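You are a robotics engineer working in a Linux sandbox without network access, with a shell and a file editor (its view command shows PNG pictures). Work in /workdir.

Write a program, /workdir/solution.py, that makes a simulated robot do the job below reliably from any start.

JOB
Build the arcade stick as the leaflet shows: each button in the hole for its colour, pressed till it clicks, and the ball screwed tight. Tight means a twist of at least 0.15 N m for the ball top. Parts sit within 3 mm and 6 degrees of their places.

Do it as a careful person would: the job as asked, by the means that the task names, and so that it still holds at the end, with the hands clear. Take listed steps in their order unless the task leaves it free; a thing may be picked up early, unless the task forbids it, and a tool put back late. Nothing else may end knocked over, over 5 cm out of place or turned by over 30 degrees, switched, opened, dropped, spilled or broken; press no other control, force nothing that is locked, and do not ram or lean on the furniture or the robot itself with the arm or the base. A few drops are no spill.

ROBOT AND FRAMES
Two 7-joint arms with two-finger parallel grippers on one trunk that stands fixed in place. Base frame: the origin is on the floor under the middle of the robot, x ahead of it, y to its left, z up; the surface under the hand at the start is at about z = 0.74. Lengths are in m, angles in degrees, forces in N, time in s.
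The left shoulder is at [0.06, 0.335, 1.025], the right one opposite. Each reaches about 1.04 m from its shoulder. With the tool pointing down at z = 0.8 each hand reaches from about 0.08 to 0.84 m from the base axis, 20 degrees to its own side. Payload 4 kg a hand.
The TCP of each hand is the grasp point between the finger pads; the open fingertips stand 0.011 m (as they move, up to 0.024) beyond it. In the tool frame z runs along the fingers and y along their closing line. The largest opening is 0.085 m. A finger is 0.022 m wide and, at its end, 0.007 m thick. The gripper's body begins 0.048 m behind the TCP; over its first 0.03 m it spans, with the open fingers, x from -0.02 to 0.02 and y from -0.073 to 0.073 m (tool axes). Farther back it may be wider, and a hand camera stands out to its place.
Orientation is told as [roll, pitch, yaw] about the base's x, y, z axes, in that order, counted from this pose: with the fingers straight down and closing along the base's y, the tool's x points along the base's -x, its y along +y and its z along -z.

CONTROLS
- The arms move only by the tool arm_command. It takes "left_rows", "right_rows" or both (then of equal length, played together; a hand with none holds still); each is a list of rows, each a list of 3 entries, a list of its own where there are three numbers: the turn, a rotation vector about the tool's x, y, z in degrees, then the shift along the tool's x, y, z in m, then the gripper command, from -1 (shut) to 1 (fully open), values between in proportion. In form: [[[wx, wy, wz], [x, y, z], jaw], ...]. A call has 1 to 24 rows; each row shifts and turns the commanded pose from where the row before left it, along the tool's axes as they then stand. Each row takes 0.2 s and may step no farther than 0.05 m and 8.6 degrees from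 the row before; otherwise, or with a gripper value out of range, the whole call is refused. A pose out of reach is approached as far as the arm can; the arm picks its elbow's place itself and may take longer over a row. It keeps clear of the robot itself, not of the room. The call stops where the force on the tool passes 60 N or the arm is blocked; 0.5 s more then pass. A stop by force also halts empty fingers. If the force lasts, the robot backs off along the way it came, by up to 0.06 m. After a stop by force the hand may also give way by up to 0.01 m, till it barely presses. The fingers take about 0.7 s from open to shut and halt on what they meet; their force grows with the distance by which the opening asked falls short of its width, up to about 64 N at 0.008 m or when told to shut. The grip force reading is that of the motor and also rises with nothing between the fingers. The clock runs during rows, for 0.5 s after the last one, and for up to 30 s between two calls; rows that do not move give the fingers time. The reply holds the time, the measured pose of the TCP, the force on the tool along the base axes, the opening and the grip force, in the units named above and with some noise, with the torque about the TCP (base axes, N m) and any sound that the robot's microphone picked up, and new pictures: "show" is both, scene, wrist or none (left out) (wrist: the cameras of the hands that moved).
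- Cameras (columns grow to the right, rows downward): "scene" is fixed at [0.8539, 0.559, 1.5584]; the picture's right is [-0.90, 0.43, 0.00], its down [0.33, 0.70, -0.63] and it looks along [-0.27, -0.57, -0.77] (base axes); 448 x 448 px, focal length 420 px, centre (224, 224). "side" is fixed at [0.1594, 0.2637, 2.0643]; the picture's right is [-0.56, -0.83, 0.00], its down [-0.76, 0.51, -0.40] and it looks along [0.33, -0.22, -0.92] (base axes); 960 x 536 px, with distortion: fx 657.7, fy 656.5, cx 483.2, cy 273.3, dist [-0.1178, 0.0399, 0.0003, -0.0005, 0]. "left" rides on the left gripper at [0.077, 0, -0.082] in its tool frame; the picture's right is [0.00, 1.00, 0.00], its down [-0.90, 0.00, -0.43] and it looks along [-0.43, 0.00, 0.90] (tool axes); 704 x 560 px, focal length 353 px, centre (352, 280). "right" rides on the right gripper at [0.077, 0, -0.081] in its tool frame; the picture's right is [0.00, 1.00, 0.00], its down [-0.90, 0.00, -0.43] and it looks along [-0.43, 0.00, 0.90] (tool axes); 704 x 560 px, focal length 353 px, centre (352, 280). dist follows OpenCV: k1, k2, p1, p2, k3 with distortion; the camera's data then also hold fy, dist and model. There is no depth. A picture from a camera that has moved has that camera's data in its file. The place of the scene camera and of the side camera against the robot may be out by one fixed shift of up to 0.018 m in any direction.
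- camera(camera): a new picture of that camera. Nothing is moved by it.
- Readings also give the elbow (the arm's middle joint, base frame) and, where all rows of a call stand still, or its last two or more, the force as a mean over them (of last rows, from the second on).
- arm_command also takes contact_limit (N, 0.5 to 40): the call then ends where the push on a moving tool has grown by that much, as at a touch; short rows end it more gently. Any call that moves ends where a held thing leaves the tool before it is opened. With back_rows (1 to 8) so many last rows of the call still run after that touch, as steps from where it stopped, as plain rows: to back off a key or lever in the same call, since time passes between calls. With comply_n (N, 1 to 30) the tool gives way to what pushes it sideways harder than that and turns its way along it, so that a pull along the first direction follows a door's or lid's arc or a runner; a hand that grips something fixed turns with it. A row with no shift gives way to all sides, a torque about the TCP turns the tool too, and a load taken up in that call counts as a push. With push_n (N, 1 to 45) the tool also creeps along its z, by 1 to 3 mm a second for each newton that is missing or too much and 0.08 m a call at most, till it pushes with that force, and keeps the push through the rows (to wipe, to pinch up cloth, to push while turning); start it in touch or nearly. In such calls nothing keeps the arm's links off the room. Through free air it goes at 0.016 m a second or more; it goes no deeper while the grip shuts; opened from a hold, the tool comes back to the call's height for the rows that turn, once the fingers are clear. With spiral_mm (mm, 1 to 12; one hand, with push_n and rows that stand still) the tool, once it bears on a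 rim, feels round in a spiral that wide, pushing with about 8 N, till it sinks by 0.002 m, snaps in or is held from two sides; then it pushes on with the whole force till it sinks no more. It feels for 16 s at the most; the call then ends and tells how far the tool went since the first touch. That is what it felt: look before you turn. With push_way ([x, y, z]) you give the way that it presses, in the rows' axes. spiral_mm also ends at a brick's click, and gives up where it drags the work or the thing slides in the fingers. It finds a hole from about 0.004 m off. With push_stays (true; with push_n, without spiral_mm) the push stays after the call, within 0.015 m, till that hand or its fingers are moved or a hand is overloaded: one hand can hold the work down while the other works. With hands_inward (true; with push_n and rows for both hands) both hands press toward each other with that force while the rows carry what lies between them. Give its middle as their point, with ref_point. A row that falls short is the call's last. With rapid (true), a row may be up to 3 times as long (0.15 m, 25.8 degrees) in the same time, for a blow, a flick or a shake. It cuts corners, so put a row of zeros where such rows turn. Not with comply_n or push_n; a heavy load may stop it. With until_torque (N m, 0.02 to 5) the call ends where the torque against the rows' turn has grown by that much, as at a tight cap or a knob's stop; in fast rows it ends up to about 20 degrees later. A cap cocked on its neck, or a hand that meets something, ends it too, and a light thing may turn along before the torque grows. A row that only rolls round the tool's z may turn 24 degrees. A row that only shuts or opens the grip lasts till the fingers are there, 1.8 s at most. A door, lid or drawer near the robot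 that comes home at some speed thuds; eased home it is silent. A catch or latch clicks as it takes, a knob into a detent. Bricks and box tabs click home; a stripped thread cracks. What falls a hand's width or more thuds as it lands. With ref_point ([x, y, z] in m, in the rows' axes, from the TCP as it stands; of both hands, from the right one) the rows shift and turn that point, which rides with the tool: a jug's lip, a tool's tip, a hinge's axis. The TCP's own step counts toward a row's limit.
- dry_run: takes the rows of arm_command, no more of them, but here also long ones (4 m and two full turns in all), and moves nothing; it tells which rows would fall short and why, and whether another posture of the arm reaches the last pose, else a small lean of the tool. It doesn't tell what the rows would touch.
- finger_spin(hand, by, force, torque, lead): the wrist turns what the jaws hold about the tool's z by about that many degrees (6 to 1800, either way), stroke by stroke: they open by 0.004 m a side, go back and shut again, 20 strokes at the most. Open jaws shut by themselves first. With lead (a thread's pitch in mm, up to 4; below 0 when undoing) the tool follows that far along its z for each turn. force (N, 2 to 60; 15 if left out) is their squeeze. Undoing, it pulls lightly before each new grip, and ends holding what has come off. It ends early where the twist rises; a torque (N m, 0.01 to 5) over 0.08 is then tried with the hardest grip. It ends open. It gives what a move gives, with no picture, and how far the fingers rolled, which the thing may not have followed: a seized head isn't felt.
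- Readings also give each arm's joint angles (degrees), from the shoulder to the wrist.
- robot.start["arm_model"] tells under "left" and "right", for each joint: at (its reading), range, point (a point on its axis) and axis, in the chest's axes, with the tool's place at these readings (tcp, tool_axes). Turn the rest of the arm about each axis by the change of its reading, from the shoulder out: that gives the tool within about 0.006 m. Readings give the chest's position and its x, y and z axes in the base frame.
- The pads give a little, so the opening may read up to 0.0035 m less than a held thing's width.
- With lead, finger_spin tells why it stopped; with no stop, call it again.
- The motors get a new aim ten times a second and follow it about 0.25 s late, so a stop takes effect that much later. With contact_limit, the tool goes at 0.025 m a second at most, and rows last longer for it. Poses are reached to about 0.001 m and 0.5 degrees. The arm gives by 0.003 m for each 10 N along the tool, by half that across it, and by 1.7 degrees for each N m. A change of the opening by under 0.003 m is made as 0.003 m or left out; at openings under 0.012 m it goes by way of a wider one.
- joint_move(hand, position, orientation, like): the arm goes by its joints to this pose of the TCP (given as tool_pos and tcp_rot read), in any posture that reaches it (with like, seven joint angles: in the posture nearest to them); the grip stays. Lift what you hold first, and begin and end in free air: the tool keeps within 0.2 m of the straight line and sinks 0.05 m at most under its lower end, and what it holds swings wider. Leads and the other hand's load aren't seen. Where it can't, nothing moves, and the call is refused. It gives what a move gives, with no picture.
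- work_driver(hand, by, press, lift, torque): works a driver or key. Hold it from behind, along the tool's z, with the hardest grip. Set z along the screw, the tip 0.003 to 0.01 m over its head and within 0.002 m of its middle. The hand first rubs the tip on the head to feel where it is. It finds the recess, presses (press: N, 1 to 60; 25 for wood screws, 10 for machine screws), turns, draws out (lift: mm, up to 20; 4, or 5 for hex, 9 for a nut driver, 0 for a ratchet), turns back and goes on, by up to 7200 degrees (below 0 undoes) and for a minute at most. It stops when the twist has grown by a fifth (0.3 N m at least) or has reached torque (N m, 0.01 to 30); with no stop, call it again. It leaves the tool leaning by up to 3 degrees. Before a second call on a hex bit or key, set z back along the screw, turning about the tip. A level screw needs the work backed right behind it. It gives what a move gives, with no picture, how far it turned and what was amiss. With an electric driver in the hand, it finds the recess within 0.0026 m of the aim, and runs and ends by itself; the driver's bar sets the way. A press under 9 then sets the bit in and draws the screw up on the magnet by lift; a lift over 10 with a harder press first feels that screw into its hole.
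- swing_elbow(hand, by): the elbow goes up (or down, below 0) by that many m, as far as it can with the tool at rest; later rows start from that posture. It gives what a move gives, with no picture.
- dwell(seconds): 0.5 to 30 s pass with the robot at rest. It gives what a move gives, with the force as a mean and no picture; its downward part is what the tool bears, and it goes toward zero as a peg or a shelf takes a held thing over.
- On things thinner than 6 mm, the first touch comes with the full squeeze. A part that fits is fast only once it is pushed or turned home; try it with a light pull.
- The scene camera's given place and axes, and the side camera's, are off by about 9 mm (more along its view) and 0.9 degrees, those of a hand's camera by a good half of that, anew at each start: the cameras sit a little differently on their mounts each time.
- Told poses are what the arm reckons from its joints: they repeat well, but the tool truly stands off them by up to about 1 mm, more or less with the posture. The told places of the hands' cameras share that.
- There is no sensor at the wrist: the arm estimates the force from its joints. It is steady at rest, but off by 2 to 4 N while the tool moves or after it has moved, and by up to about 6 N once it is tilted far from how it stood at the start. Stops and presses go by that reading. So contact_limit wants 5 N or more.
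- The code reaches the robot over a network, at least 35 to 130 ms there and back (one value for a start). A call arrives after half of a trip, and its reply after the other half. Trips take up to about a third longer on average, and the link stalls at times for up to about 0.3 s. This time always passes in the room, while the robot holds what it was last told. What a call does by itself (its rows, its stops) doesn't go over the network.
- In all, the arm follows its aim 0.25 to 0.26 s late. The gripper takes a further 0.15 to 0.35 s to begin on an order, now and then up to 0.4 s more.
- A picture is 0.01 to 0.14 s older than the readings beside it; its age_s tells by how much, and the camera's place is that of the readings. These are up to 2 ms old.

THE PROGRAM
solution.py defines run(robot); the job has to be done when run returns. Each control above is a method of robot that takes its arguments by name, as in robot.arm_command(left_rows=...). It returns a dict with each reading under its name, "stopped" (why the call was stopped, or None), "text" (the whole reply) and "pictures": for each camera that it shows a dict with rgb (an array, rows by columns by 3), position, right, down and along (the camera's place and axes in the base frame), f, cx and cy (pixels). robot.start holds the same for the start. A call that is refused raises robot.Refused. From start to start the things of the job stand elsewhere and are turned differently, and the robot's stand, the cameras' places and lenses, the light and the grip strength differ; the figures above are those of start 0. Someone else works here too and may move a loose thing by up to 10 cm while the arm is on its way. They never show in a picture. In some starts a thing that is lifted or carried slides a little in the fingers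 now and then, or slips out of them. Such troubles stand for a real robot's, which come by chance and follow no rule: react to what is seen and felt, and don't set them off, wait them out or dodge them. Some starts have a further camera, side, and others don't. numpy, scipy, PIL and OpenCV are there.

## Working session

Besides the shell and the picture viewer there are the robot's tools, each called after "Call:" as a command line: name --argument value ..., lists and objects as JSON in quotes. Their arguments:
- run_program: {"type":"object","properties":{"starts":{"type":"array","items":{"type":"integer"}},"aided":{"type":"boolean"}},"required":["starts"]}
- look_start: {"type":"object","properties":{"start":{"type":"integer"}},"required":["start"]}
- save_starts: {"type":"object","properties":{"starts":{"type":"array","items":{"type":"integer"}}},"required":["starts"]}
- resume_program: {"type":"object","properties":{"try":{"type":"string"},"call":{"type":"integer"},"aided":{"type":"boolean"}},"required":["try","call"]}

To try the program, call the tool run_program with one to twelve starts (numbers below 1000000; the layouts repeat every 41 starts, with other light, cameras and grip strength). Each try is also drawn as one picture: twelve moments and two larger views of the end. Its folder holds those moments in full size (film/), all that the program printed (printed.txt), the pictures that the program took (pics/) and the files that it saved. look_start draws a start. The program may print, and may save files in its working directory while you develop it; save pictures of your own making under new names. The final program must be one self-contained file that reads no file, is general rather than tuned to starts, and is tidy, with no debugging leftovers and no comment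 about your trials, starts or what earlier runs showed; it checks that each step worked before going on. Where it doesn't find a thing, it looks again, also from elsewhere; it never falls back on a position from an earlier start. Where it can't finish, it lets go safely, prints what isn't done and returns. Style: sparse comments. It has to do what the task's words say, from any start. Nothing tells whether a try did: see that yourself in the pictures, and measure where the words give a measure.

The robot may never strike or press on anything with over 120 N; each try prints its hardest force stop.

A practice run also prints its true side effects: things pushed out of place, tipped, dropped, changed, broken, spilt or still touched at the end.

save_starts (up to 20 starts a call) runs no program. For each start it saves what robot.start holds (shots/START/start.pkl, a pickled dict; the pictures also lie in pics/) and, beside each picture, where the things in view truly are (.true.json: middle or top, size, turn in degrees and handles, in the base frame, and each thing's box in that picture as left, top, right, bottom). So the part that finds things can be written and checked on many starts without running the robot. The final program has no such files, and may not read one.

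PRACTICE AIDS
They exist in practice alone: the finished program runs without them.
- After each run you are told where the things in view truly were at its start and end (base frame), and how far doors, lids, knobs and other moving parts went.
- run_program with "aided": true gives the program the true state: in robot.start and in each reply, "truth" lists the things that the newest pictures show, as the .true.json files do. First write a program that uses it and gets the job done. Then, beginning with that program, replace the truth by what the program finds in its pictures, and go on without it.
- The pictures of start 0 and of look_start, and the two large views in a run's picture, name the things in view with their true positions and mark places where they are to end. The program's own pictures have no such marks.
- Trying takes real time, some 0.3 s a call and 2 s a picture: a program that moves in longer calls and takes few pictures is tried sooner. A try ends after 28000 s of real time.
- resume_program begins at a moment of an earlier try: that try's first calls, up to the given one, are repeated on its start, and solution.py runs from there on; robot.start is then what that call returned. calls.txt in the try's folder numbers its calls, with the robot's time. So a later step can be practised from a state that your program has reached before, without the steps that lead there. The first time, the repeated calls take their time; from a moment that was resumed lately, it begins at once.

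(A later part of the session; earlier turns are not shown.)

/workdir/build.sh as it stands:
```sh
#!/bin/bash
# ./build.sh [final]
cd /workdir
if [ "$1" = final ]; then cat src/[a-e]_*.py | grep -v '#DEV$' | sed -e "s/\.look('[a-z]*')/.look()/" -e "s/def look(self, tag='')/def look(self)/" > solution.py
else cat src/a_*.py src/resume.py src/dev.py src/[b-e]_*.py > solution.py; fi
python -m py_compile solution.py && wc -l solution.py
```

```bash
cd /workdir && grep -n "fell short" -B22 -A8 solution.py | head -120; wc -l runs/043_start30809/calls.txt; sed -n 1,5p runs/043_start30809/calls.txt | cut -c1-400
```

```text
646-        free = self.attempt(pose, step=step, contact_limit=limit)
647-        if not free:
648-            self.aim = pose.shifted(back * (self.pose.p[2] - pose.p[2]))
649-        return free
650-
651-    def feel_down(self, force, spiral):
652-        """Pushes down and feels round for the way in."""
653-        rest = self.force
654-        self.attempt(self.aim, self.aim, push_n=force, spiral_mm=spiral, push_way=(-UP @ self.aim.R).tolist())
655-        if norm((self.force - rest)[:2]) > 6:
656-            self.attempt(*[self.aim] * 6, comply_n=3)
657-        self.aim, self.pushed = self.pose, True
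658-
659-    def move(self, *poses, step=0.04):
660-        """Goes through free air, where it shows how far a push has led the aim astray."""
661-        for way in (poses, poses[-1:]):
662-            if not self.attempt(*way, step=step):
663-                raise Trouble(f'the {self.name} arm was stopped: {self.reply["stopped"]}')
664-            slack, self.pushed = 0.0015 if self.pushed else 0.006, False
665-            if norm(self.pose.p - self.aim.p) < slack:
666-                return
667-            self.aim = self.pose
668:        raise Trouble(f'the {self.name} arm fell short')
669-
670-    def rise(self, height, back=UP):
671-        """Straight up till the TCP is this high, and drawn in where that is out of reach."""
672-        if self.aim.p[2] < height - 0.002:
673-            way = [self.aim.shifted(back * min(0.03, height - self.aim.p[2]))]
674-            top = self.aim.shifted(back * (height - self.aim.p[2]))
675-            while self.stretch(top) > REACH:
676-                top = top.shifted(0.003 * unit((self.shoulder - top.p) * (1, 1, 0)))
700 runs/043_start30809/calls.txt
1 1.1 s arm_command
2 4.2 s swing_elbow
3 5.5 s arm_command
4 6.7 s arm_command
5 7.5 s arm_command
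```

View /workdir/runs/043_start30809/film.png

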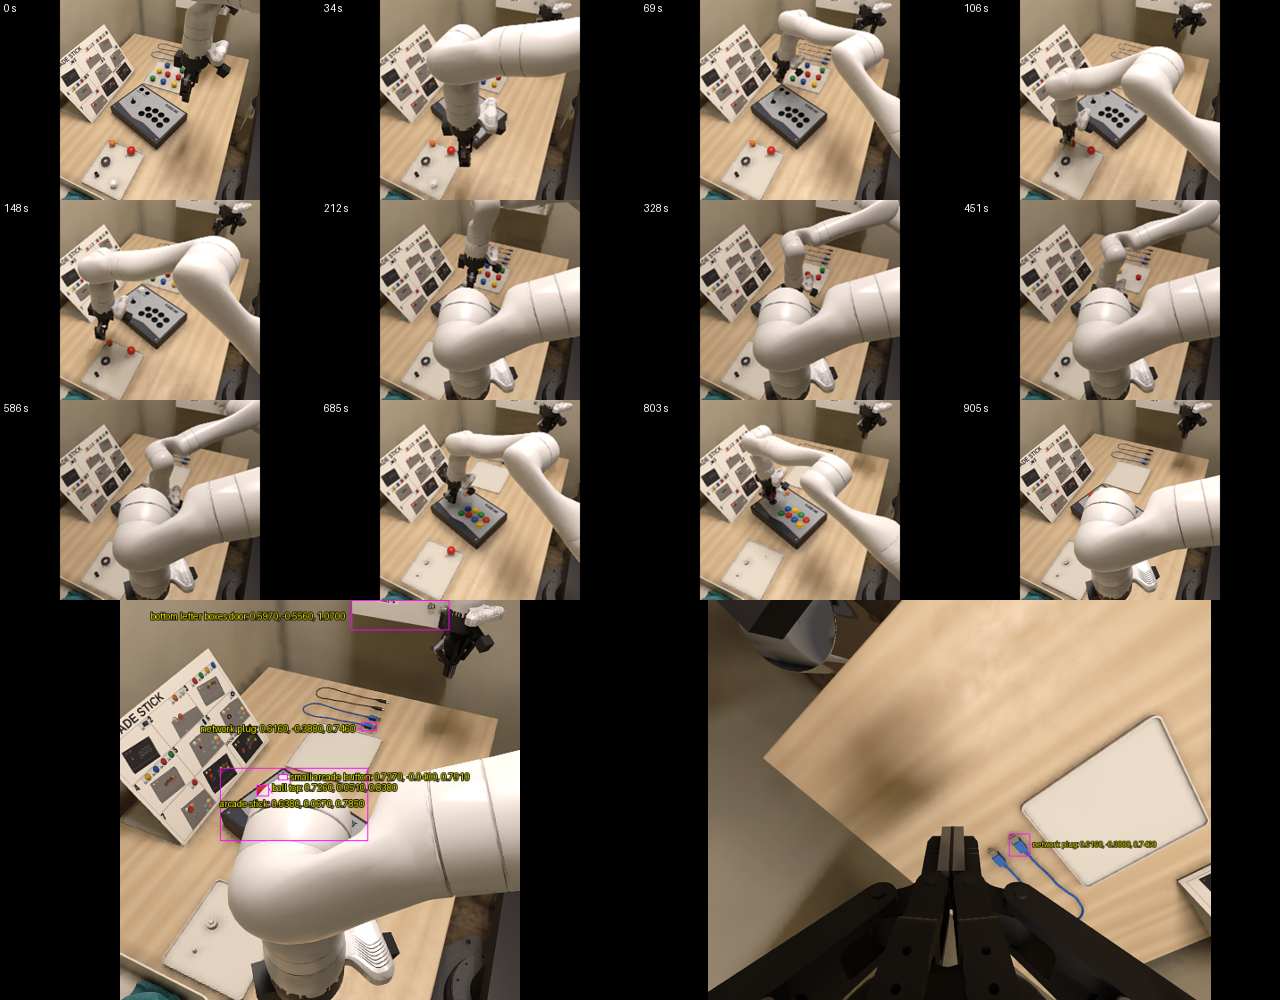

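View /workdir/runs/043_start30939/film.png

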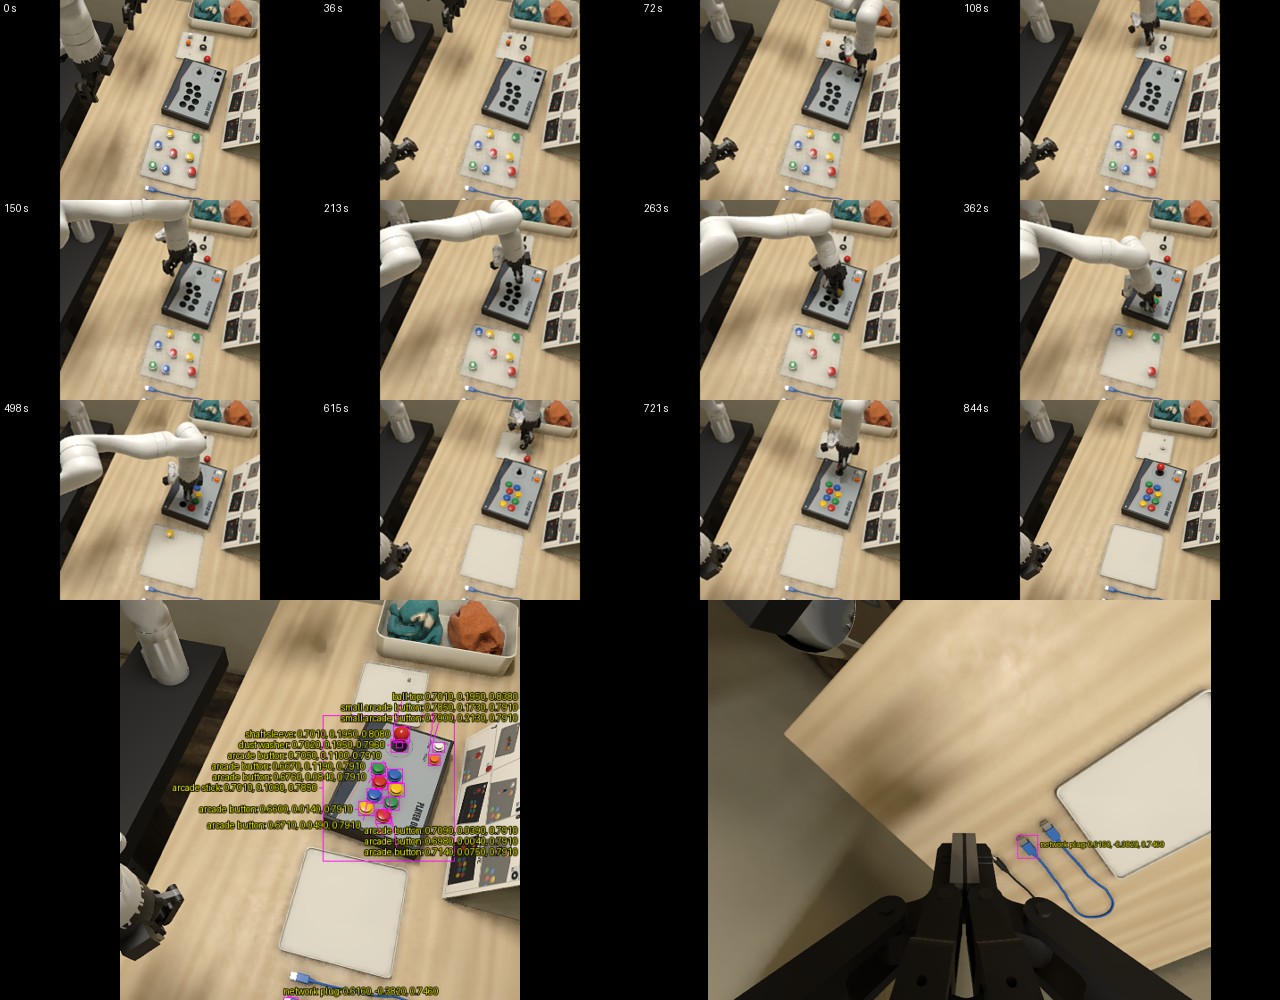

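```bash
cd /workdir && cat src/resume.py && ./build.sh && cat src/dev.py | head -120
```

```text
RESUME = None
1598 solution.py
import pickle
DEV = {'calls': 0, 'looks': 0}
np.set_printoptions(precision=2, suppress=True, linewidth=200)
def note(*a):
    with open('my_log.txt', 'a') as f:
        print(*[('%.2f' % x if isinstance(x, float) else np.array2string(x, precision=4 if abs(x).max(initial=0) < 1.2 and x.size == 3 and x[2] > 0.7 else 2, floatmode='fixed') if isinstance(x, np.ndarray) else x) for x in a], file=f)
def dev_reply(arm):
    DEV['calls'] += 1
    r = arm.reply
    with open('my_calls.txt', 'a') as f:
        extra = [l[:400] for l in r['text'].split('\n') if not l.startswith(('clock', 'left_', 'right_', 'chest', 'truth', 'left joints', 'right joints'))]
        print(DEV['calls'], r['clock'], arm.name[0], arm.reading('tool_pos'), arm.reading('tcp_rot'), 'e', (arm.pose.p - arm.aim.p) * 1000, 'F', arm.reading('wrist_force'), arm.reading('wrist_torque'), 'w', arm.width, arm.reading('gripper_force'), arm.reading('joint angles'), arm.reading('elbow'), extra, file=f)
def dev_look(arm, picture, tag, truth=None):
    DEV['calls'] += 1; DEV['looks'] += 1
    job = DEV.get('job')
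    p = dict(picture); p['rgb'] = cv2.imencode('.png', np.ascontiguousarray(picture['rgb']))[1]
    state = dict(case=job.case and tuple(job.case), held=job.held and tuple(job.held), done=[DEV['steps'].index(s) for s in job.done], step=DEV.get('step') and DEV['steps'].index(DEV['step']), hand=arm.name, call=DEV['calls'], offset=arm.offset.p.tolist(), truth=truth)
    pickle.dump((p, tuple(arm.pose), arm.width, arm.mount, state), open('my_%03d_%s.pkl' % (DEV['looks'], tag), 'wb'))
    note(' look', DEV['looks'], tag)


def dev_resume(job):
    DEV['job'], DEV['steps'] = job, list(STEPS)
    if RESUME and 'first' in RESUME:
        STEPS[:] = STEPS[RESUME['first']:]
    elif RESUME and 'case' in RESUME:
        job.case = Pose(*map(np.array, RESUME['case']))
        job.done = STEPS[:RESUME['done']]
        job.arm = job.arms[RESUME['hand']]
        for name, (mount, offset) in RESUME['arms'].items():
            arm = job.arms[name]
            arm.mount, arm.offset = np.array(mount), Pose(np.array(offset), np.eye(3))
            arm.aim = arm.pose
            arm.opening = min(OPEN, arm.width)
        if 'steps' in RESUME:
            STEPS[:] = [DEV['steps'][k] for k in RESUME['steps']]
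            job.done = []
        job.dropped = RESUME.get('dropped', False)
        if 'lost' in RESUME:
            complete, lost = job.take_up, list(RESUME['lost'])
            def take_up(hand):
                step = STEPS[len(job.done)]
                if DEV.get('began') != len(job.done) and lost:
                    DEV['began'] = len(job.done); job.lost = np.array(lost.pop(0))
                complete(hand)
            job.take_up = take_up
    if RESUME and 'lottery' in RESUME:
        rng = np.random.default_rng(int(job.arms['left'].pose.p[0] * 1e4) + int(job.arms['right'].pose.p[1] * -1e4) + RESUME['seed'])
        steps, drops = RESUME['lottery'][rng.integers(len(RESUME['lottery']))]
        STEPS[:] = [DEV['steps'][k] for k in steps]
        slips = {k: float(rng.uniform(0.3, 1.0)) for k in drops}
        note('LOTTERY', steps, slips)
        dev_slips(job, slips)
        whole, standing = job.complete, job.standing_parts
        def all_standing(view):
            short = list(STEPS)
            STEPS[:] = job.done + [s for s in DEV['steps'] if s not in job.done]
            try:
                return standing(view)
            finally:
                STEPS[:] = short
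        job.standing_parts = all_standing
        def go_on(step):
            if not whole(step):
                note('FAILED', named(step)); STEPS.remove(step)
            return True
        job.complete = go_on
    if RESUME and 'spiral' in RESUME:
        screw = job.screw
        def spiralled(step):
            if not DEV.get('spiralled'):
                DEV['spiralled'] = True
                job.arm.feel_down(8, 5)
                job.arm.look('in')
            return screw(step)
        job.screw = spiralled
    if RESUME and 'startup' in RESUME:
        dev_startup(job)
    if RESUME and 'redrop' in RESUME:
        dev_redrops(job, RESUME['redrop'])
    if RESUME and 'repeat' in RESUME:
        dev_repeats(job, RESUME['repeat'])
    if RESUME and 'slip' in RESUME:
        dev_slips(job, dict(RESUME['slip']))


def dev_spoil(job):
    if DEV.get('spoil') is not None:
        job.held = job.held.nudged(np.array([*DEV['spoil'], 0, 0, 0]) / 1000)
        note('  spoil', np.array(DEV['spoil']))


def dev_repeats(job, counts):
    insert = job.insert
    rng = np.random.default_rng(int(job.arm.pose.p[0] * 1e4))
    feed = job.feed
    def spoilt(step, yaw, way, shift):
        spoil = np.zeros(3) if DEV.get('spoil') is None else DEV['spoil']
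        note('  spoil', spoil, 'shift', shift @ attitude(yaw) * 1000)
        return feed(step, yaw, way, shift + attitude(yaw) @ spoil / 1000)
    job.feed = spoilt
    def repeating(step, yaw):
        for k in range(counts.get(DEV['steps'].index(step), 0)):
            DEV['spoil'] = rng.uniform(-1, 1, 3) * (1.0, 0.7, 0.6) * (k > 0)
            held = job.held
            insert(step, yaw)
            job.arm.move(job.arm.aim.shifted(UP * 0.045), step=0.006)
            job.held = held
            note('REPEAT')
        DEV['spoil'] = None
        insert(step, yaw)
    job.insert = repeating


def dev_slips(job, slips):
    """Lets the listed steps' parts fall once, at a share of their way."""
    insert = job.insert
    def slipping(step, yaw):
        k = DEV['steps'].index(step)
        if k not in slips:
```

Call:
run_program --starts '[30809]'

```text
start 30809: the program ran to its end; ended at 1447 s after 1091 calls; force stops 0; side effects: none; picture: runs/044_start30809/film.png
truly, at the start (base frame, m): arcade stick middle [0.638, 0.067, 0.785], turned 162.0 degrees; shaft sleeve middle [0.695, 0.405, 0.757], turned 90.0 degrees; dust washer middle [0.695, 0.345, 0.757], turned 90.0 degrees; arcade button middle [0.698, -0.314, 0.758], turned -17.0 degrees; arcade button middle [0.6, -0.175, 0.758], turned 90.0 degrees; arcade button middle [0.73, -0.175, 0.758], turned 90.0 degrees; arcade button middle [0.6, -0.24, 0.758], turned 90.0 degrees; arcade button middle [0.6, -0.305, 0.758], turned 90.0 degrees; arcade button middle [0.665, -0.24, 0.758], turned 90.0 degrees; arcade button middle [0.665, -0.175, 0.758], turned 90.0 degrees; arcade button middle [0.721, -0.249, 0.758], turned -5.0 degrees; small arcade button middle [0.615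, 0.408, 0.758], turned 90.0 degrees; small arcade button middle [0.712, 0.267, 0.758], turned 83.0 degrees; ball top middle [0.622, 0.265, 0.761], turned -180.0 degrees; bottom letter boxes door middle [0.597, -0.556, 1.07], turned to 0.0 degrees (shut 0.0, open 105.0); network plug middle [0.616, -0.388, 0.746], turned 90.0 degrees
truly, at the end (base frame, m): arcade stick middle [0.638, 0.067, 0.785], turned 162.0 degrees; shaft sleeve middle [0.726, 0.051, 0.808], turned 58.0 degrees; dust washer middle [0.727, 0.051, 0.796], turned 69.0 degrees; arcade button middle [0.641, 0.062, 0.791], turned 8.0 degrees; arcade button middle [0.605, 0.059, 0.791], turned 111.0 degrees; arcade button middle [0.657, 0.098, 0.791], turned 114.0 degrees; arcade button middle [0.621, 0.095, 0.791], turned 76.0 degrees; arcade button middle [0.571, 0.07, 0.791], turned 126.0 degrees; arcade button middle [0.538, 0.087, 0.791], turned 108.0 degrees; arcade button middle [0.587, 0.106, 0.791], turned 117.0 degrees; arcade button middle [0.555, 0.123, 0.791], turned 27.0 degrees; small arcade button middle [0.727, -0.04, 0.791], turned 54.0 degrees; small arcade button middle [0.689, -0.028, 0.791], turned 97.0 degrees; ball top middle [0.725, 0.051, 0.838], turned 133.0 degrees; bottom letter boxes door middle [0.597, -0.556, 1.07], turned to 0.0 degrees (shut 0.0, open 105.0); network plug middle [0.616, -0.388, 0.746], turned 90.0 degrees
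truly, parts that move: bottom letter boxes door turns from 0 (shut) to 105 (open) degrees: 0 at the start, 0 to 0 on the way, 0 at the end
The orange small button in hole 10: the left arm was stopped: stopped in row 8 (left hand): the held thing left the tool; the commanded pose is now the measured one.
The orange small button in hole 10: it was not found within reach.
The orange small button in hole 10: it was not found within reach.
The orange small button in hole 10: it was not found within reach.
The orange small button in hole 10: it was not found within reach.
The orange small button in hole 10: it was not found within reach.
The orange small button in hole 10: it was not found within reach.
The blue button in hole 1: it is no longer where it was.
```

```bash
cd /workdir && cp tmp/solution_043.py solution.py; ls runs/044_start30809 | head -5; cut -c1-260 runs/044_start30809/my_log.txt | head -230
```

```text
calls.txt
film
film.png
my_001_case.pkl
my_002_calib.pkl
 look 1 case
case [0.6401 0.0701 0.7920] 161.81 1.00
 look 2 calib
 look 3 calib
 look 4 calib
 look 5 calib
calib [0.6394 0.0663 0.7950] 161.74 1.00 [-0.35  2.83 -3.00] [ 0.47 -0.58 -0.27] [-0.80 -1.38 -0.09] 0.98
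 look 6 overview
 look 7 overview
 look 8 overview
 look 9 overview
 look 10 overview
STEP white small button in hole 9 t 48.00 call 42 look 11
 look 11 survey
  seen dus/bla(0.695,0.345)1.90 sle/bla(0.695,0.405)1.85 bal/red(0.623,0.264)1.83 sma/ora(0.714,0.266)1.36 sma/whi(0.615,0.408)1.14
  plan 2.12 tilt 16 yaw 27.50 w 26.80 -9.36
 look 12 pre
  hidden 0.00
  near [ 0.53 -0.21  0.00] 1.46
 look 13 pre
  hidden 0.00
  near [0.08 0.31 0.01] 1.65
  both [ 0.0084 -0.2862  0.8407] [0.6155 0.4079 0.7643] 0.83
  grip 26.50 24.60 [-0.3, -0.5, 1.3]
 look 14 low
  held [ 0.0906 -0.5447  0.9521] [ 0.00 -0.49] 1.45 1.45
  track [-0.13 -0.05  0.15] 0.96
 look 15 low
  held [ 0.10 -0.14 -0.02] [0.01 0.54] 1.63 1.63
  track [ 0.12 -0.04 -0.01] 0.90
  lowered True -11.03 [-0.40  0.30  0.60]
 look 16 in
  held [ 0.03 -0.06 -0.18] [0.01 0.26] 1.63 1.63
  in lowest -10.63 foot -10.88 [-0.20  0.10  0.60] [-0.66  0.02]
 look 17 placed
  track [0.14 0.02 0.10] 0.93
  placed [-0.1650 -0.3987  1.1597] 0.87 1.58 []
  press 16 [[-2, 1, 5, 2.1], [-3, 3, 10, 2.0], [-5, 4, 15, 1.9], [-5, 4, 19, 1.8], [-7, 5, 25, 1.7], [-5, 4, 29, 0.8]] [' snap']
STEP orange small button in hole 10 t 94.90 call 82 look 18
 look 18 survey
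  seen dus/bla(0.696,0.345)1.88 sle/bla(0.696,0.405)1.85 bal/red(0.623,0.264)1.85 sma/ora(0.713,0.267)1.30
  plan 1.16 tilt 8 yaw 14.03 w 26.80 -9.97
 look 19 pre
  hidden 0.00
  near [-0.18  0.26  0.00] 1.46
 look 20 pre
  hidden 0.00
  near [0.27 0.16 0.01] 1.61
  both [-1.13  0.07  1.93] [0.7123 0.2668 0.7654] 0.89
  grip 26.80 21.60 [-0.6, 0.3, 1.5]
TROUBLE the left arm was stopped: stopped in row 8 (left hand): the held thing left the tool; the commanded pose is now the measured one
STEP orange small button in hole 10 t 118.20 call 98 look 21
 look 21 overview
  fresh [ 0.6710 -0.0490  0.8050] [0.20]
 look 22 inspect
 look 23 inspect
 look 24 inspect
  examined [(array([ 0.68, -0.07,  0.75]), 83, 89)] 1.37
  seen but/yel(0.723,-0.249)1.51 but/blu(0.700,-0.314)1.47 but/red(0.667,-0.240)1.42 but/gre(0.602,-0.305)1.35 but/blu(0.667,-0.176)1.31 but/red(0.602,-0.241)1.28 but/yel(0.602,-0.177)1.28 but/gre(0.733,-0.177)1.16
 look 25 overview
  fresh []
 look 26 overview
  fresh []
 look 27 overview
  fresh [ 0.6848 -0.0705  0.7530] [0.35]
 look 28 inspect
 look 29 inspect
 look 30 inspect
  examined [(array([ 0.68, -0.07,  0.75]), 84, 89)] 1.36
  seen but/blu(0.700,-0.314)1.48 but/red(0.602,-0.241)1.47 but/red(0.667,-0.241)1.47 but/yel(0.723,-0.249)1.47 but/blu(0.667,-0.176)1.43 but/yel(0.602,-0.176)1.39 but/gre(0.732,-0.175)1.27
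 look 31 overview
  fresh [ 0.6795 -0.0771  0.7530] [0.26]
 look 32 survey
  seen dus/bla(0.695,0.345)1.83 sle/bla(0.696,0.405)1.82 bal/red(0.624,0.264)1.80
 look 33 survey
  seen sle/bla(0.696,0.405)1.92 bal/red(0.624,0.265)1.79
 look 34 survey
  seen sle/bla(0.696,0.405)1.90 dus/bla(0.696,0.345)1.80 bal/red(0.624,0.264)1.64
 look 35 survey
  seen dus/bla(0.695,0.344)1.99 bal/red(0.622,0.264)1.82 sle/bla(0.695,0.405)1.78
TROUBLE it was not found within reach
STEP orange small button in hole 10 t 180.20 call 146 look 36
 look 36 inspect
 look 37 inspect
 look 38 inspect
  examined [(array([ 0.68, -0.07,  0.75]), 83, 89)] 1.35
  seen but/blu(0.700,-0.315)1.47 but/red(0.602,-0.241)1.47 but/red(0.667,-0.241)1.46 but/yel(0.602,-0.176)1.45 but/yel(0.723,-0.250)1.42 but/gre(0.732,-0.176)1.26 but/blu(0.668,-0.178)1.11
 look 39 overview
  fresh [ 0.6711 -0.0487  0.8050] [0.20]
 look 40 inspect
 look 41 inspect
 look 42 inspect
  examined [(array([ 0.68, -0.07,  0.75]), 82, 89)] 1.34
  seen but/yel(0.723,-0.250)1.47 but/blu(0.700,-0.315)1.46 but/red(0.667,-0.241)1.42 but/gre(0.602,-0.306)1.38 but/red(0.602,-0.241)1.36 but/blu(0.667,-0.176)1.33 but/yel(0.602,-0.177)1.31 but/gre(0.734,-0.178)1.15
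 look 43 overview
  fresh []
 look 44 overview
  fresh []
 look 45 overview
  fresh [ 0.6851 -0.0733  0.7530] [0.33]
 look 46 inspect
 look 47 inspect
 look 48 inspect
  examined [(array([ 0.68, -0.07,  0.75]), 83, 90)] 1.35
  seen but/yel(0.723,-0.250)1.53 but/blu(0.700,-0.315)1.52 but/red(0.602,-0.241)1.44 but/yel(0.602,-0.176)1.43 but/red(0.667,-0.241)1.40 but/blu(0.667,-0.176)1.39 but/gre(0.732,-0.176)1.38
 look 49 overview
  fresh [ 0.6790 -0.0770  0.7530] [0.26]
 look 50 survey
  seen dus/bla(0.695,0.345)1.90 sle/bla(0.696,0.405)1.86 bal/red(0.623,0.264)1.81
 look 51 survey
  seen sle/bla(0.696,0.405)1.92 bal/red(0.624,0.265)1.88
 look 52 survey
  seen sle/bla(0.696,0.405)1.92 bal/red(0.624,0.263)1.92 dus/bla(0.696,0.345)1.78
 look 53 survey
  seen dus/bla(0.696,0.345)1.95 sle/bla(0.696,0.405)1.77 bal/red(0.623,0.264)1.56
TROUBLE it was not found within reach
STEP orange small button in hole 10 t 258.60 call 203 look 54
 look 54 inspect
 look 55 inspect
 look 56 inspect
  examined [(array([ 0.68, -0.07,  0.75]), 83, 89)] 1.36
  seen but/blu(0.700,-0.315)1.50 but/red(0.667,-0.241)1.47 but/red(0.602,-0.241)1.47 but/yel(0.723,-0.250)1.47 but/blu(0.667,-0.176)1.42 but/yel(0.602,-0.177)1.38 but/gre(0.732,-0.176)1.31
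 look 57 overview
  fresh [ 0.6713 -0.0490  0.8050] [0.19]
 look 58 inspect
 look 59 inspect
 look 60 inspect
  examined [(array([ 0.68, -0.07,  0.75]), 83, 89)] 1.39
  seen but/yel(0.723,-0.250)1.46 but/blu(0.700,-0.315)1.44 but/red(0.667,-0.241)1.40 but/blu(0.667,-0.176)1.37 but/gre(0.602,-0.306)1.36 but/yel(0.602,-0.178)1.34 but/red(0.602,-0.241)1.33 but/gre(0.733,-0.178)1.18
 look 61 overview
  fresh []
 look 62 overview
  fresh []
 look 63 overview
  fresh [ 0.6849 -0.0716  0.7530] [0.34]
 look 64 inspect
 look 65 inspect
 look 66 inspect
  examined [(array([ 0.68, -0.07,  0.75]), 83, 90)] 1.38
  seen but/blu(0.700,-0.315)1.50 but/yel(0.602,-0.176)1.46 but/yel(0.723,-0.249)1.46 but/red(0.602,-0.241)1.44 but/red(0.667,-0.241)1.44 but/blu(0.667,-0.176)1.41 but/gre(0.732,-0.176)1.27
 look 67 overview
  fresh [ 0.6797 -0.0770  0.7530] [0.24]
 look 68 survey
  seen dus/bla(0.696,0.345)1.94 sle/bla(0.696,0.405)1.88 bal/red(0.624,0.264)1.75
 look 69 survey
  seen sle/bla(0.695,0.405)1.93 bal/red(0.623,0.265)1.76
 look 70 survey
  seen bal/red(0.624,0.264)1.90 sle/bla(0.696,0.405)1.89 dus/bla(0.695,0.345)1.78
 look 71 survey
  seen dus/bla(0.696,0.344)1.88 sle/bla(0.696,0.405)1.80 bal/red(0.623,0.264)1.58
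TROUBLE it was not found within reach
STEP orange small button in hole 10 t 335.00 call 259 look 72
 look 72 inspect
 look 73 inspect
 look 74 inspect
  examined [(array([ 0.68, -0.07,  0.75]), 83, 89)] 1.39
  seen but/blu(0.700,-0.315)1.49 but/red(0.667,-0.241)1.48 but/red(0.602,-0.241)1.46 but/yel(0.723,-0.249)1.45 but/yel(0.602,-0.176)1.45 but/blu(0.667,-0.176)1.43 but/gre(0.732,-0.175)1.30
 look 75 overview
  fresh [ 0.6712 -0.0489  0.8050] [0.19]
 look 76 inspect
 look 77 inspect
 look 78 inspect
  examined [(array([ 0.68, -0.07,  0.75]), 83, 89)] 1.36
  seen but/yel(0.723,-0.249)1.46 but/blu(0.700,-0.315)1.44 but/red(0.667,-0.241)1.44 but/gre(0.602,-0.306)1.44 but/yel(0.602,-0.176)1.41 but/red(0.602,-0.241)1.35 but/blu(0.667,-0.176)1.33 but/gre(0.733,-0.177)1.16
 look 79 overview
  fresh []
 look 80 overview
  fresh []
 look 81 overview
  fresh [ 0.6854 -0.0717  0.7530] [0.35]
 look 82 inspect
 look 83 inspect
 look 84 inspect
  examined [(array([ 0.68, -0.07,  0.75]), 84, 89)] 1.33
  seen but/blu(0.700,-0.315)1.51 but/yel(0.723,-0.250)1.48 but/red(0.667,-0.241)1.47 but/red(0.602,-0.241)1.44 but/blu(0.667,-0.176)1.41 but/gre(0.732,-0.176)1.28 but/yel(0.602,-0.178)1.20
 look 85 overview
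  fresh [ 0.6798 -0.0766  0.7530] [0.24]
 look 86 survey
  seen dus/bla(0.696,0.345)1.90 bal/red(0.624,0.264)1.83 sle/bla(0.696,0.405)1.75
 look 87 survey
  seen sle/bla(0.695,0.405)1.92 bal/red(0.623,0.265)1.77
 look 88 survey
  seen sle/bla(0.696,0.405)1.91 dus/bla(0.696,0.345)1.76 bal/red(0.624,0.264)1.65
 look 89 survey
  seen dus/bla(0.696,0.344)1.98 sle/bla(0.696,0.405)1.77 bal/red(0.623,0.264)1.65
TROUBLE it was not found within reach
STEP orange small button in hole 10 t 411.70 call 316 look 90
 look 90 inspect
 look 91 inspect
 look 92 inspect
  examined [(array([ 0.68, -0.07,  0.75]), 84, 89)] 1.36
  seen but/blu(0.700,-0.315)1.48 but/red(0.602,-0.241)1.48 but/yel(0.723,-0.250)1.41 but/red(0.667,-0.241)1.41 but/blu(0.667,-0.176)1.37 but/gre(0.732,-0.176)1.29 but/yel(0.602,-0.178)1.19
 look 93 overview
  fresh [ 0.6707 -0.0486  0.8050] [0.20]
 look 94 inspect
 look 95 inspect
 look 96 inspect
  examined [(array([ 0.68, -0.07,  0.75]), 84, 89)] 1.35
  seen but/yel(0.723,-0.250)1.49 but/blu(0.701,-0.315)1.46 but/red(0.667,-0.241)1.41 but/gre(0.602,-0.306)1.38 but/red(0.602,-0.241)1.37 but/blu(0.667,-0.176)1.34 but/yel(0.602,-0.178)1.30 but/gre(0.732,-0.177)1.19
 look 97 overview
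  fresh []
 look 98 overview
  fresh []
 look 99 overview
  fresh [ 0.6852 -0.0715  0.7530] [0.35]
 look 100 inspect
 look 101 inspect
 look 102 inspect
  examined [(array([ 0.68, -0.07,  0.75]), 84, 90)] 1.37
  seen but/yel(0.723,-0.249)1.49 but/blu(0.700,-0.315)1.47 but/red(0.602,-0.241)1.45 but/red(0.667,-0.241)1.44 but/blu(0.667,-0.176)1.41 but/gre(0.732,-0.175)1.38 but/yel(0.602,-0.177)1.20
 look 103 overview
  fresh [ 0.6788 -0.0766  0.7530] [0.28]
 look 104 survey
  seen dus/bla(0.695,0.345)1.94 bal/red(0.624,0.264)1.85 sle/bla(0.696,0.405)1.78
 look 105 survey
  seen sle/bla(0.696,0.405)1.91 bal/red(0.624,0.265)1.84
 look 106 survey
  seen sle/bla(0.696,0.405)1.90 bal/red(0.624,0.263)1.88 dus/bla(0.695,0.345)1.82
 look 107 survey
  seen dus/bla(0.696,0.344)1.98 bal/red(0.622,0.264)1.79 sle/bla(0.696,0.405)1.78
TROUBLE it was not found within reach
STEP orange small button in hole 10 t 487.90 call 372 look 108
 look 108 inspect
 look 109 inspect
 look 110 inspect
  examined [(array([ 0.68, -0.07,  0.75]), 84, 89)] 1.35
  seen but/blu(0.700,-0.315)1.48 but/red(0.602,-0.241)1.47 but/blu(0.667,-0.176)1.47 but/red(0.667,-0.241)1.44 but/yel(0.723,-0.250)1.43 but/yel(0.602,-0.176)1.42 but/gre(0.732,-0.175)1.33
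 look 111 overview
  fresh [ 0.6710 -0.0485  0.8050] [0.7855 0.5864 0.7530] [0.20 0.09]
 look 112 inspect
```

View /workdir/runs/044_start30809/film.png

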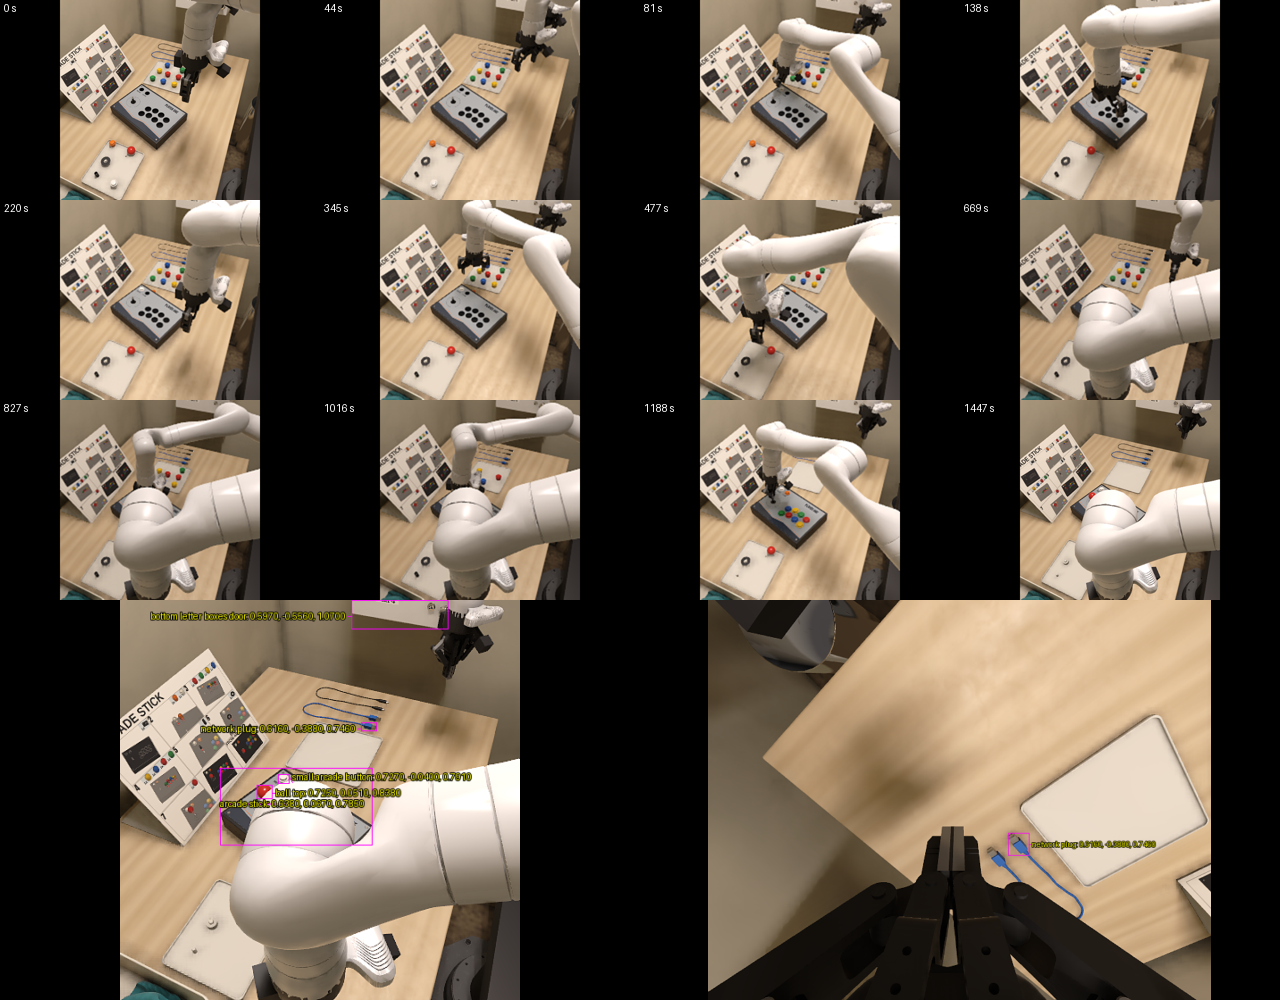

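```bash
cd /workdir && cut -c1-240 runs/044_start30809/my_log.txt | sed -n 255,380p
```

```text
  seen sle/bla(0.696,0.405)1.90 bal/red(0.623,0.264)1.72
 look 127 survey
  seen sle/bla(0.696,0.405)1.91 dus/bla(0.696,0.345)1.81 bal/red(0.624,0.264)1.61
 look 128 survey
  seen dus/bla(0.696,0.344)1.96 sle/bla(0.696,0.405)1.79 bal/red(0.623,0.264)1.53
TROUBLE it was not found within reach
 look 129 calib
 look 130 calib
 look 131 calib
 look 132 calib
calib [0.6382 0.0666 0.7950] 161.61 0.99 [  3.28   2.05 -11.30] [-0.02  0.05  0.13] [-0.65  0.19 -0.02] 1.00
 look 133 overview
 look 134 overview
 look 135 overview
 look 136 overview
 look 137 overview
STEP orange small button in hole 10 t 619.60 call 472 look 138
 look 138 inspect
 look 139 inspect
 look 140 inspect
  examined [(array([ 0.68, -0.09,  0.75]), 114, -86)] 1.00
  seen but/yel(0.721,-0.250)1.52 but/red(0.600,-0.241)1.45 but/red(0.665,-0.241)1.45 but/yel(0.600,-0.177)1.35 but/blu(0.698,-0.315)1.33 but/blu(0.666,-0.177)1.28
 look 141 bare
  plan 57.45 tilt -40 yaw -96.38 w 27.91 (array([ 0.44, -0.16,  0.77]), 83, 8)
 look 142 pre
  hidden 0.00
  near [0.38 0.33 0.55] 0.92
 look 143 pre
  hidden 0.01
  near [-0.34 -0.26  0.51] 0.89
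  both [ 0.06  0.10 -0.15] [ 0.6825 -0.0852  0.7487] 0.45
  grip 26.50 20.20 [1.7, 0.1, 2.4]
 look 144 inspect
 look 145 inspect
 look 146 inspect
  examined [(array([ 0.44, -0.16,  0.75]), 83, 118)] 1.47
  seen but/yel(0.599,-0.175)1.37 but/red(0.600,-0.240)1.36 bal/red(0.659,-0.240)1.28
  plan 14.69 tilt 32 yaw -61.55 w 26.77 (array([ 0.45, -0.17,  0.77]), 1, 52)
 look 147 pre
  hidden 0.00
  near [ 0.29 -0.51 -0.33] 1.61
 look 148 pre
  hidden 0.00
  near [ 0.60 -1.40  0.21] 1.47
  both [-0.51  0.86  1.68] [ 0.4391 -0.1566  0.7546] 0.91
  grip 26.80 24.90 [-0.8, -0.9, 2.3]
 look 149 inspect
 look 150 inspect
 look 151 inspect
  examined [(array([ 0.44, -0.16,  0.76]), 0, 67)] 1.46
  seen but/yel(0.600,-0.175)1.38 but/red(0.600,-0.240)1.37 sma/ora(0.438,-0.160)1.32 bal/red(0.659,-0.239)1.25
  plan 0.20 tilt 0 yaw 4.89 w 26.80 6.00
 look 152 pre
  hidden 0.00
  near [-0.06 -0.04 -0.00] 1.68
 look 153 pre
  hidden 0.00
  near [0.19 0.17 0.00] 1.69
  both [-0.08  0.08  0.32] [ 0.4381 -0.1595  0.7604] 0.89
  grip 26.80 24.40 [0.0, -0.3, 2.8]
 look 154 low
  held [0.03 0.02 0.56] [-0.00 -0.72] 1.51 1.51
  track [ 0.16  0.10 -0.17] 1.00
 look 155 low
  held [ 0.05 -0.19 -0.40] [0.00 0.61] 1.52 1.52
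  track [-0.03  0.21 -0.18] 0.94
  lowered True -13.61 [0.70 0.10 0.50]
 look 156 in
  held [ 0.04 -0.01 -0.11] [-0.00  1.44] 1.55 1.55
  in lowest -13.19 foot -13.42 [0.70 1.00 0.40] [-0.02 -0.01]
 look 157 placed
  track [0.23 0.01 0.11] 0.97
  placed [-0.02 -0.11  2.02] 0.98 1.78 []
  press 0 [[-2, -1, 6, 1.7], [-2, -1, 11, 1.5], [-4, -2, 17, 0.4]] [' snap']
STEP blue button in hole 1 t 770.90 call 582 look 158
 look 158 survey
  seen but/gre(0.600,-0.306)1.63 but/yel(0.721,-0.249)1.44 but/blu(0.699,-0.315)1.38 but/red(0.666,-0.240)1.38 but/blu(0.666,-0.174)1.35 but/gre(0.730,-0.175)1.35 but/red(0.601,-0.240)1.33 but/yel(0.601,-0.175)1.31
  plan 0.68 tilt 4 yaw -18.19 w 32.70 14.33
 look 159 pre
  hidden 0.00
  near [ 0.19  0.16 -0.00] 1.30
 look 160 pre
  hidden 0.00
  near [  5.47 -10.03   0.00] 0.29
TROUBLE it is no longer where it was
STEP blue button in hole 1 t 783.00 call 592 look 161
 look 161 survey
  seen but/gre(0.600,-0.305)1.61 but/yel(0.601,-0.174)1.50 but/blu(0.646,-0.315)1.42 but/yel(0.722,-0.249)1.42 but/red(0.665,-0.240)1.41 but/blu(0.666,-0.174)1.35 but/red(0.601,-0.240)1.30 but/gre(0.732,-0.174)1.27
  plan 0.68 tilt 4 yaw -18.01 w 32.70 14.33
 look 162 pre
  hidden 0.00
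  near [ 0.91 -0.32 -0.00] 1.41
 look 163 pre
  hidden 0.00
  near [-1.08  0.44  0.01] 1.55
  both [-0.6913  0.2749  0.8781] [ 0.6453 -0.3143  0.7644] 0.75
  grip 32.80 24.90 [0.8, 0.7, 1.5]
 look 164 low
  held [ 0.07  0.46 -0.19] [-0.01  0.20] 1.65 1.65
  track [-0.19 -0.34  0.19] 0.98
 look 165 low
  held [ 0.06  0.06 -0.48] [-0.04 -0.04] 1.70 1.70
  track [-0.09  0.33 -0.21] 0.94
  lowered True -13.70 [1.00 0.50 1.40]
 look 166 in
  held [ 0.0235 -0.3057  0.8094] [-0.01  0.30] 1.58 1.58
  in lowest -13.82 foot -12.69 [1.00 0.50 1.40] [ 0.36 -0.34]
 look 167 placed
  track [-0.13 -0.01  0.30] 0.97
  placed [-0.07 -0.14  1.58] 0.66 1.65 []
  press 0 [[-2, -1, 6, 1.4], [-3, -2, 11, 1.3], [-5, -4, 17, 1.2], [-4, -3, 22, 1.1], [-7, -5, 27, 0.2]] [' snap']
STEP yellow button in hole 2 t 829.50 call 632 look 168
 look 168 survey
  seen but/gre(0.600,-0.305)1.66 but/red(0.666,-0.240)1.42 but/yel(0.601,-0.174)1.42 but/yel(0.721,-0.249)1.41 but/gre(0.730,-0.175)1.38 but/red(0.601,-0.240)1.36 but/blu(0.666,-0.174)1.35
  plan 0.20 tilt 0 yaw -3.43 w 32.70 15.86
 look 169 pre
  hidden 0.00
  near [-0.18 -1.01 -0.00] 1.58
 look 170 pre
  hidden 0.00
  near [-0.32  0.27  0.01] 1.64
  both [-0.88 -0.75  0.68] [ 0.6000 -0.1749  0.7642] 0.85
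  grip 32.80 24.90 [1.7, -0.7, 2.9]
 look 171 low
  held [-0.14  0.10 -0.71] [-0.00 -0.00] 1.61 1.61
  track [ 0.34 -0.24 -0.41] 1.00
```

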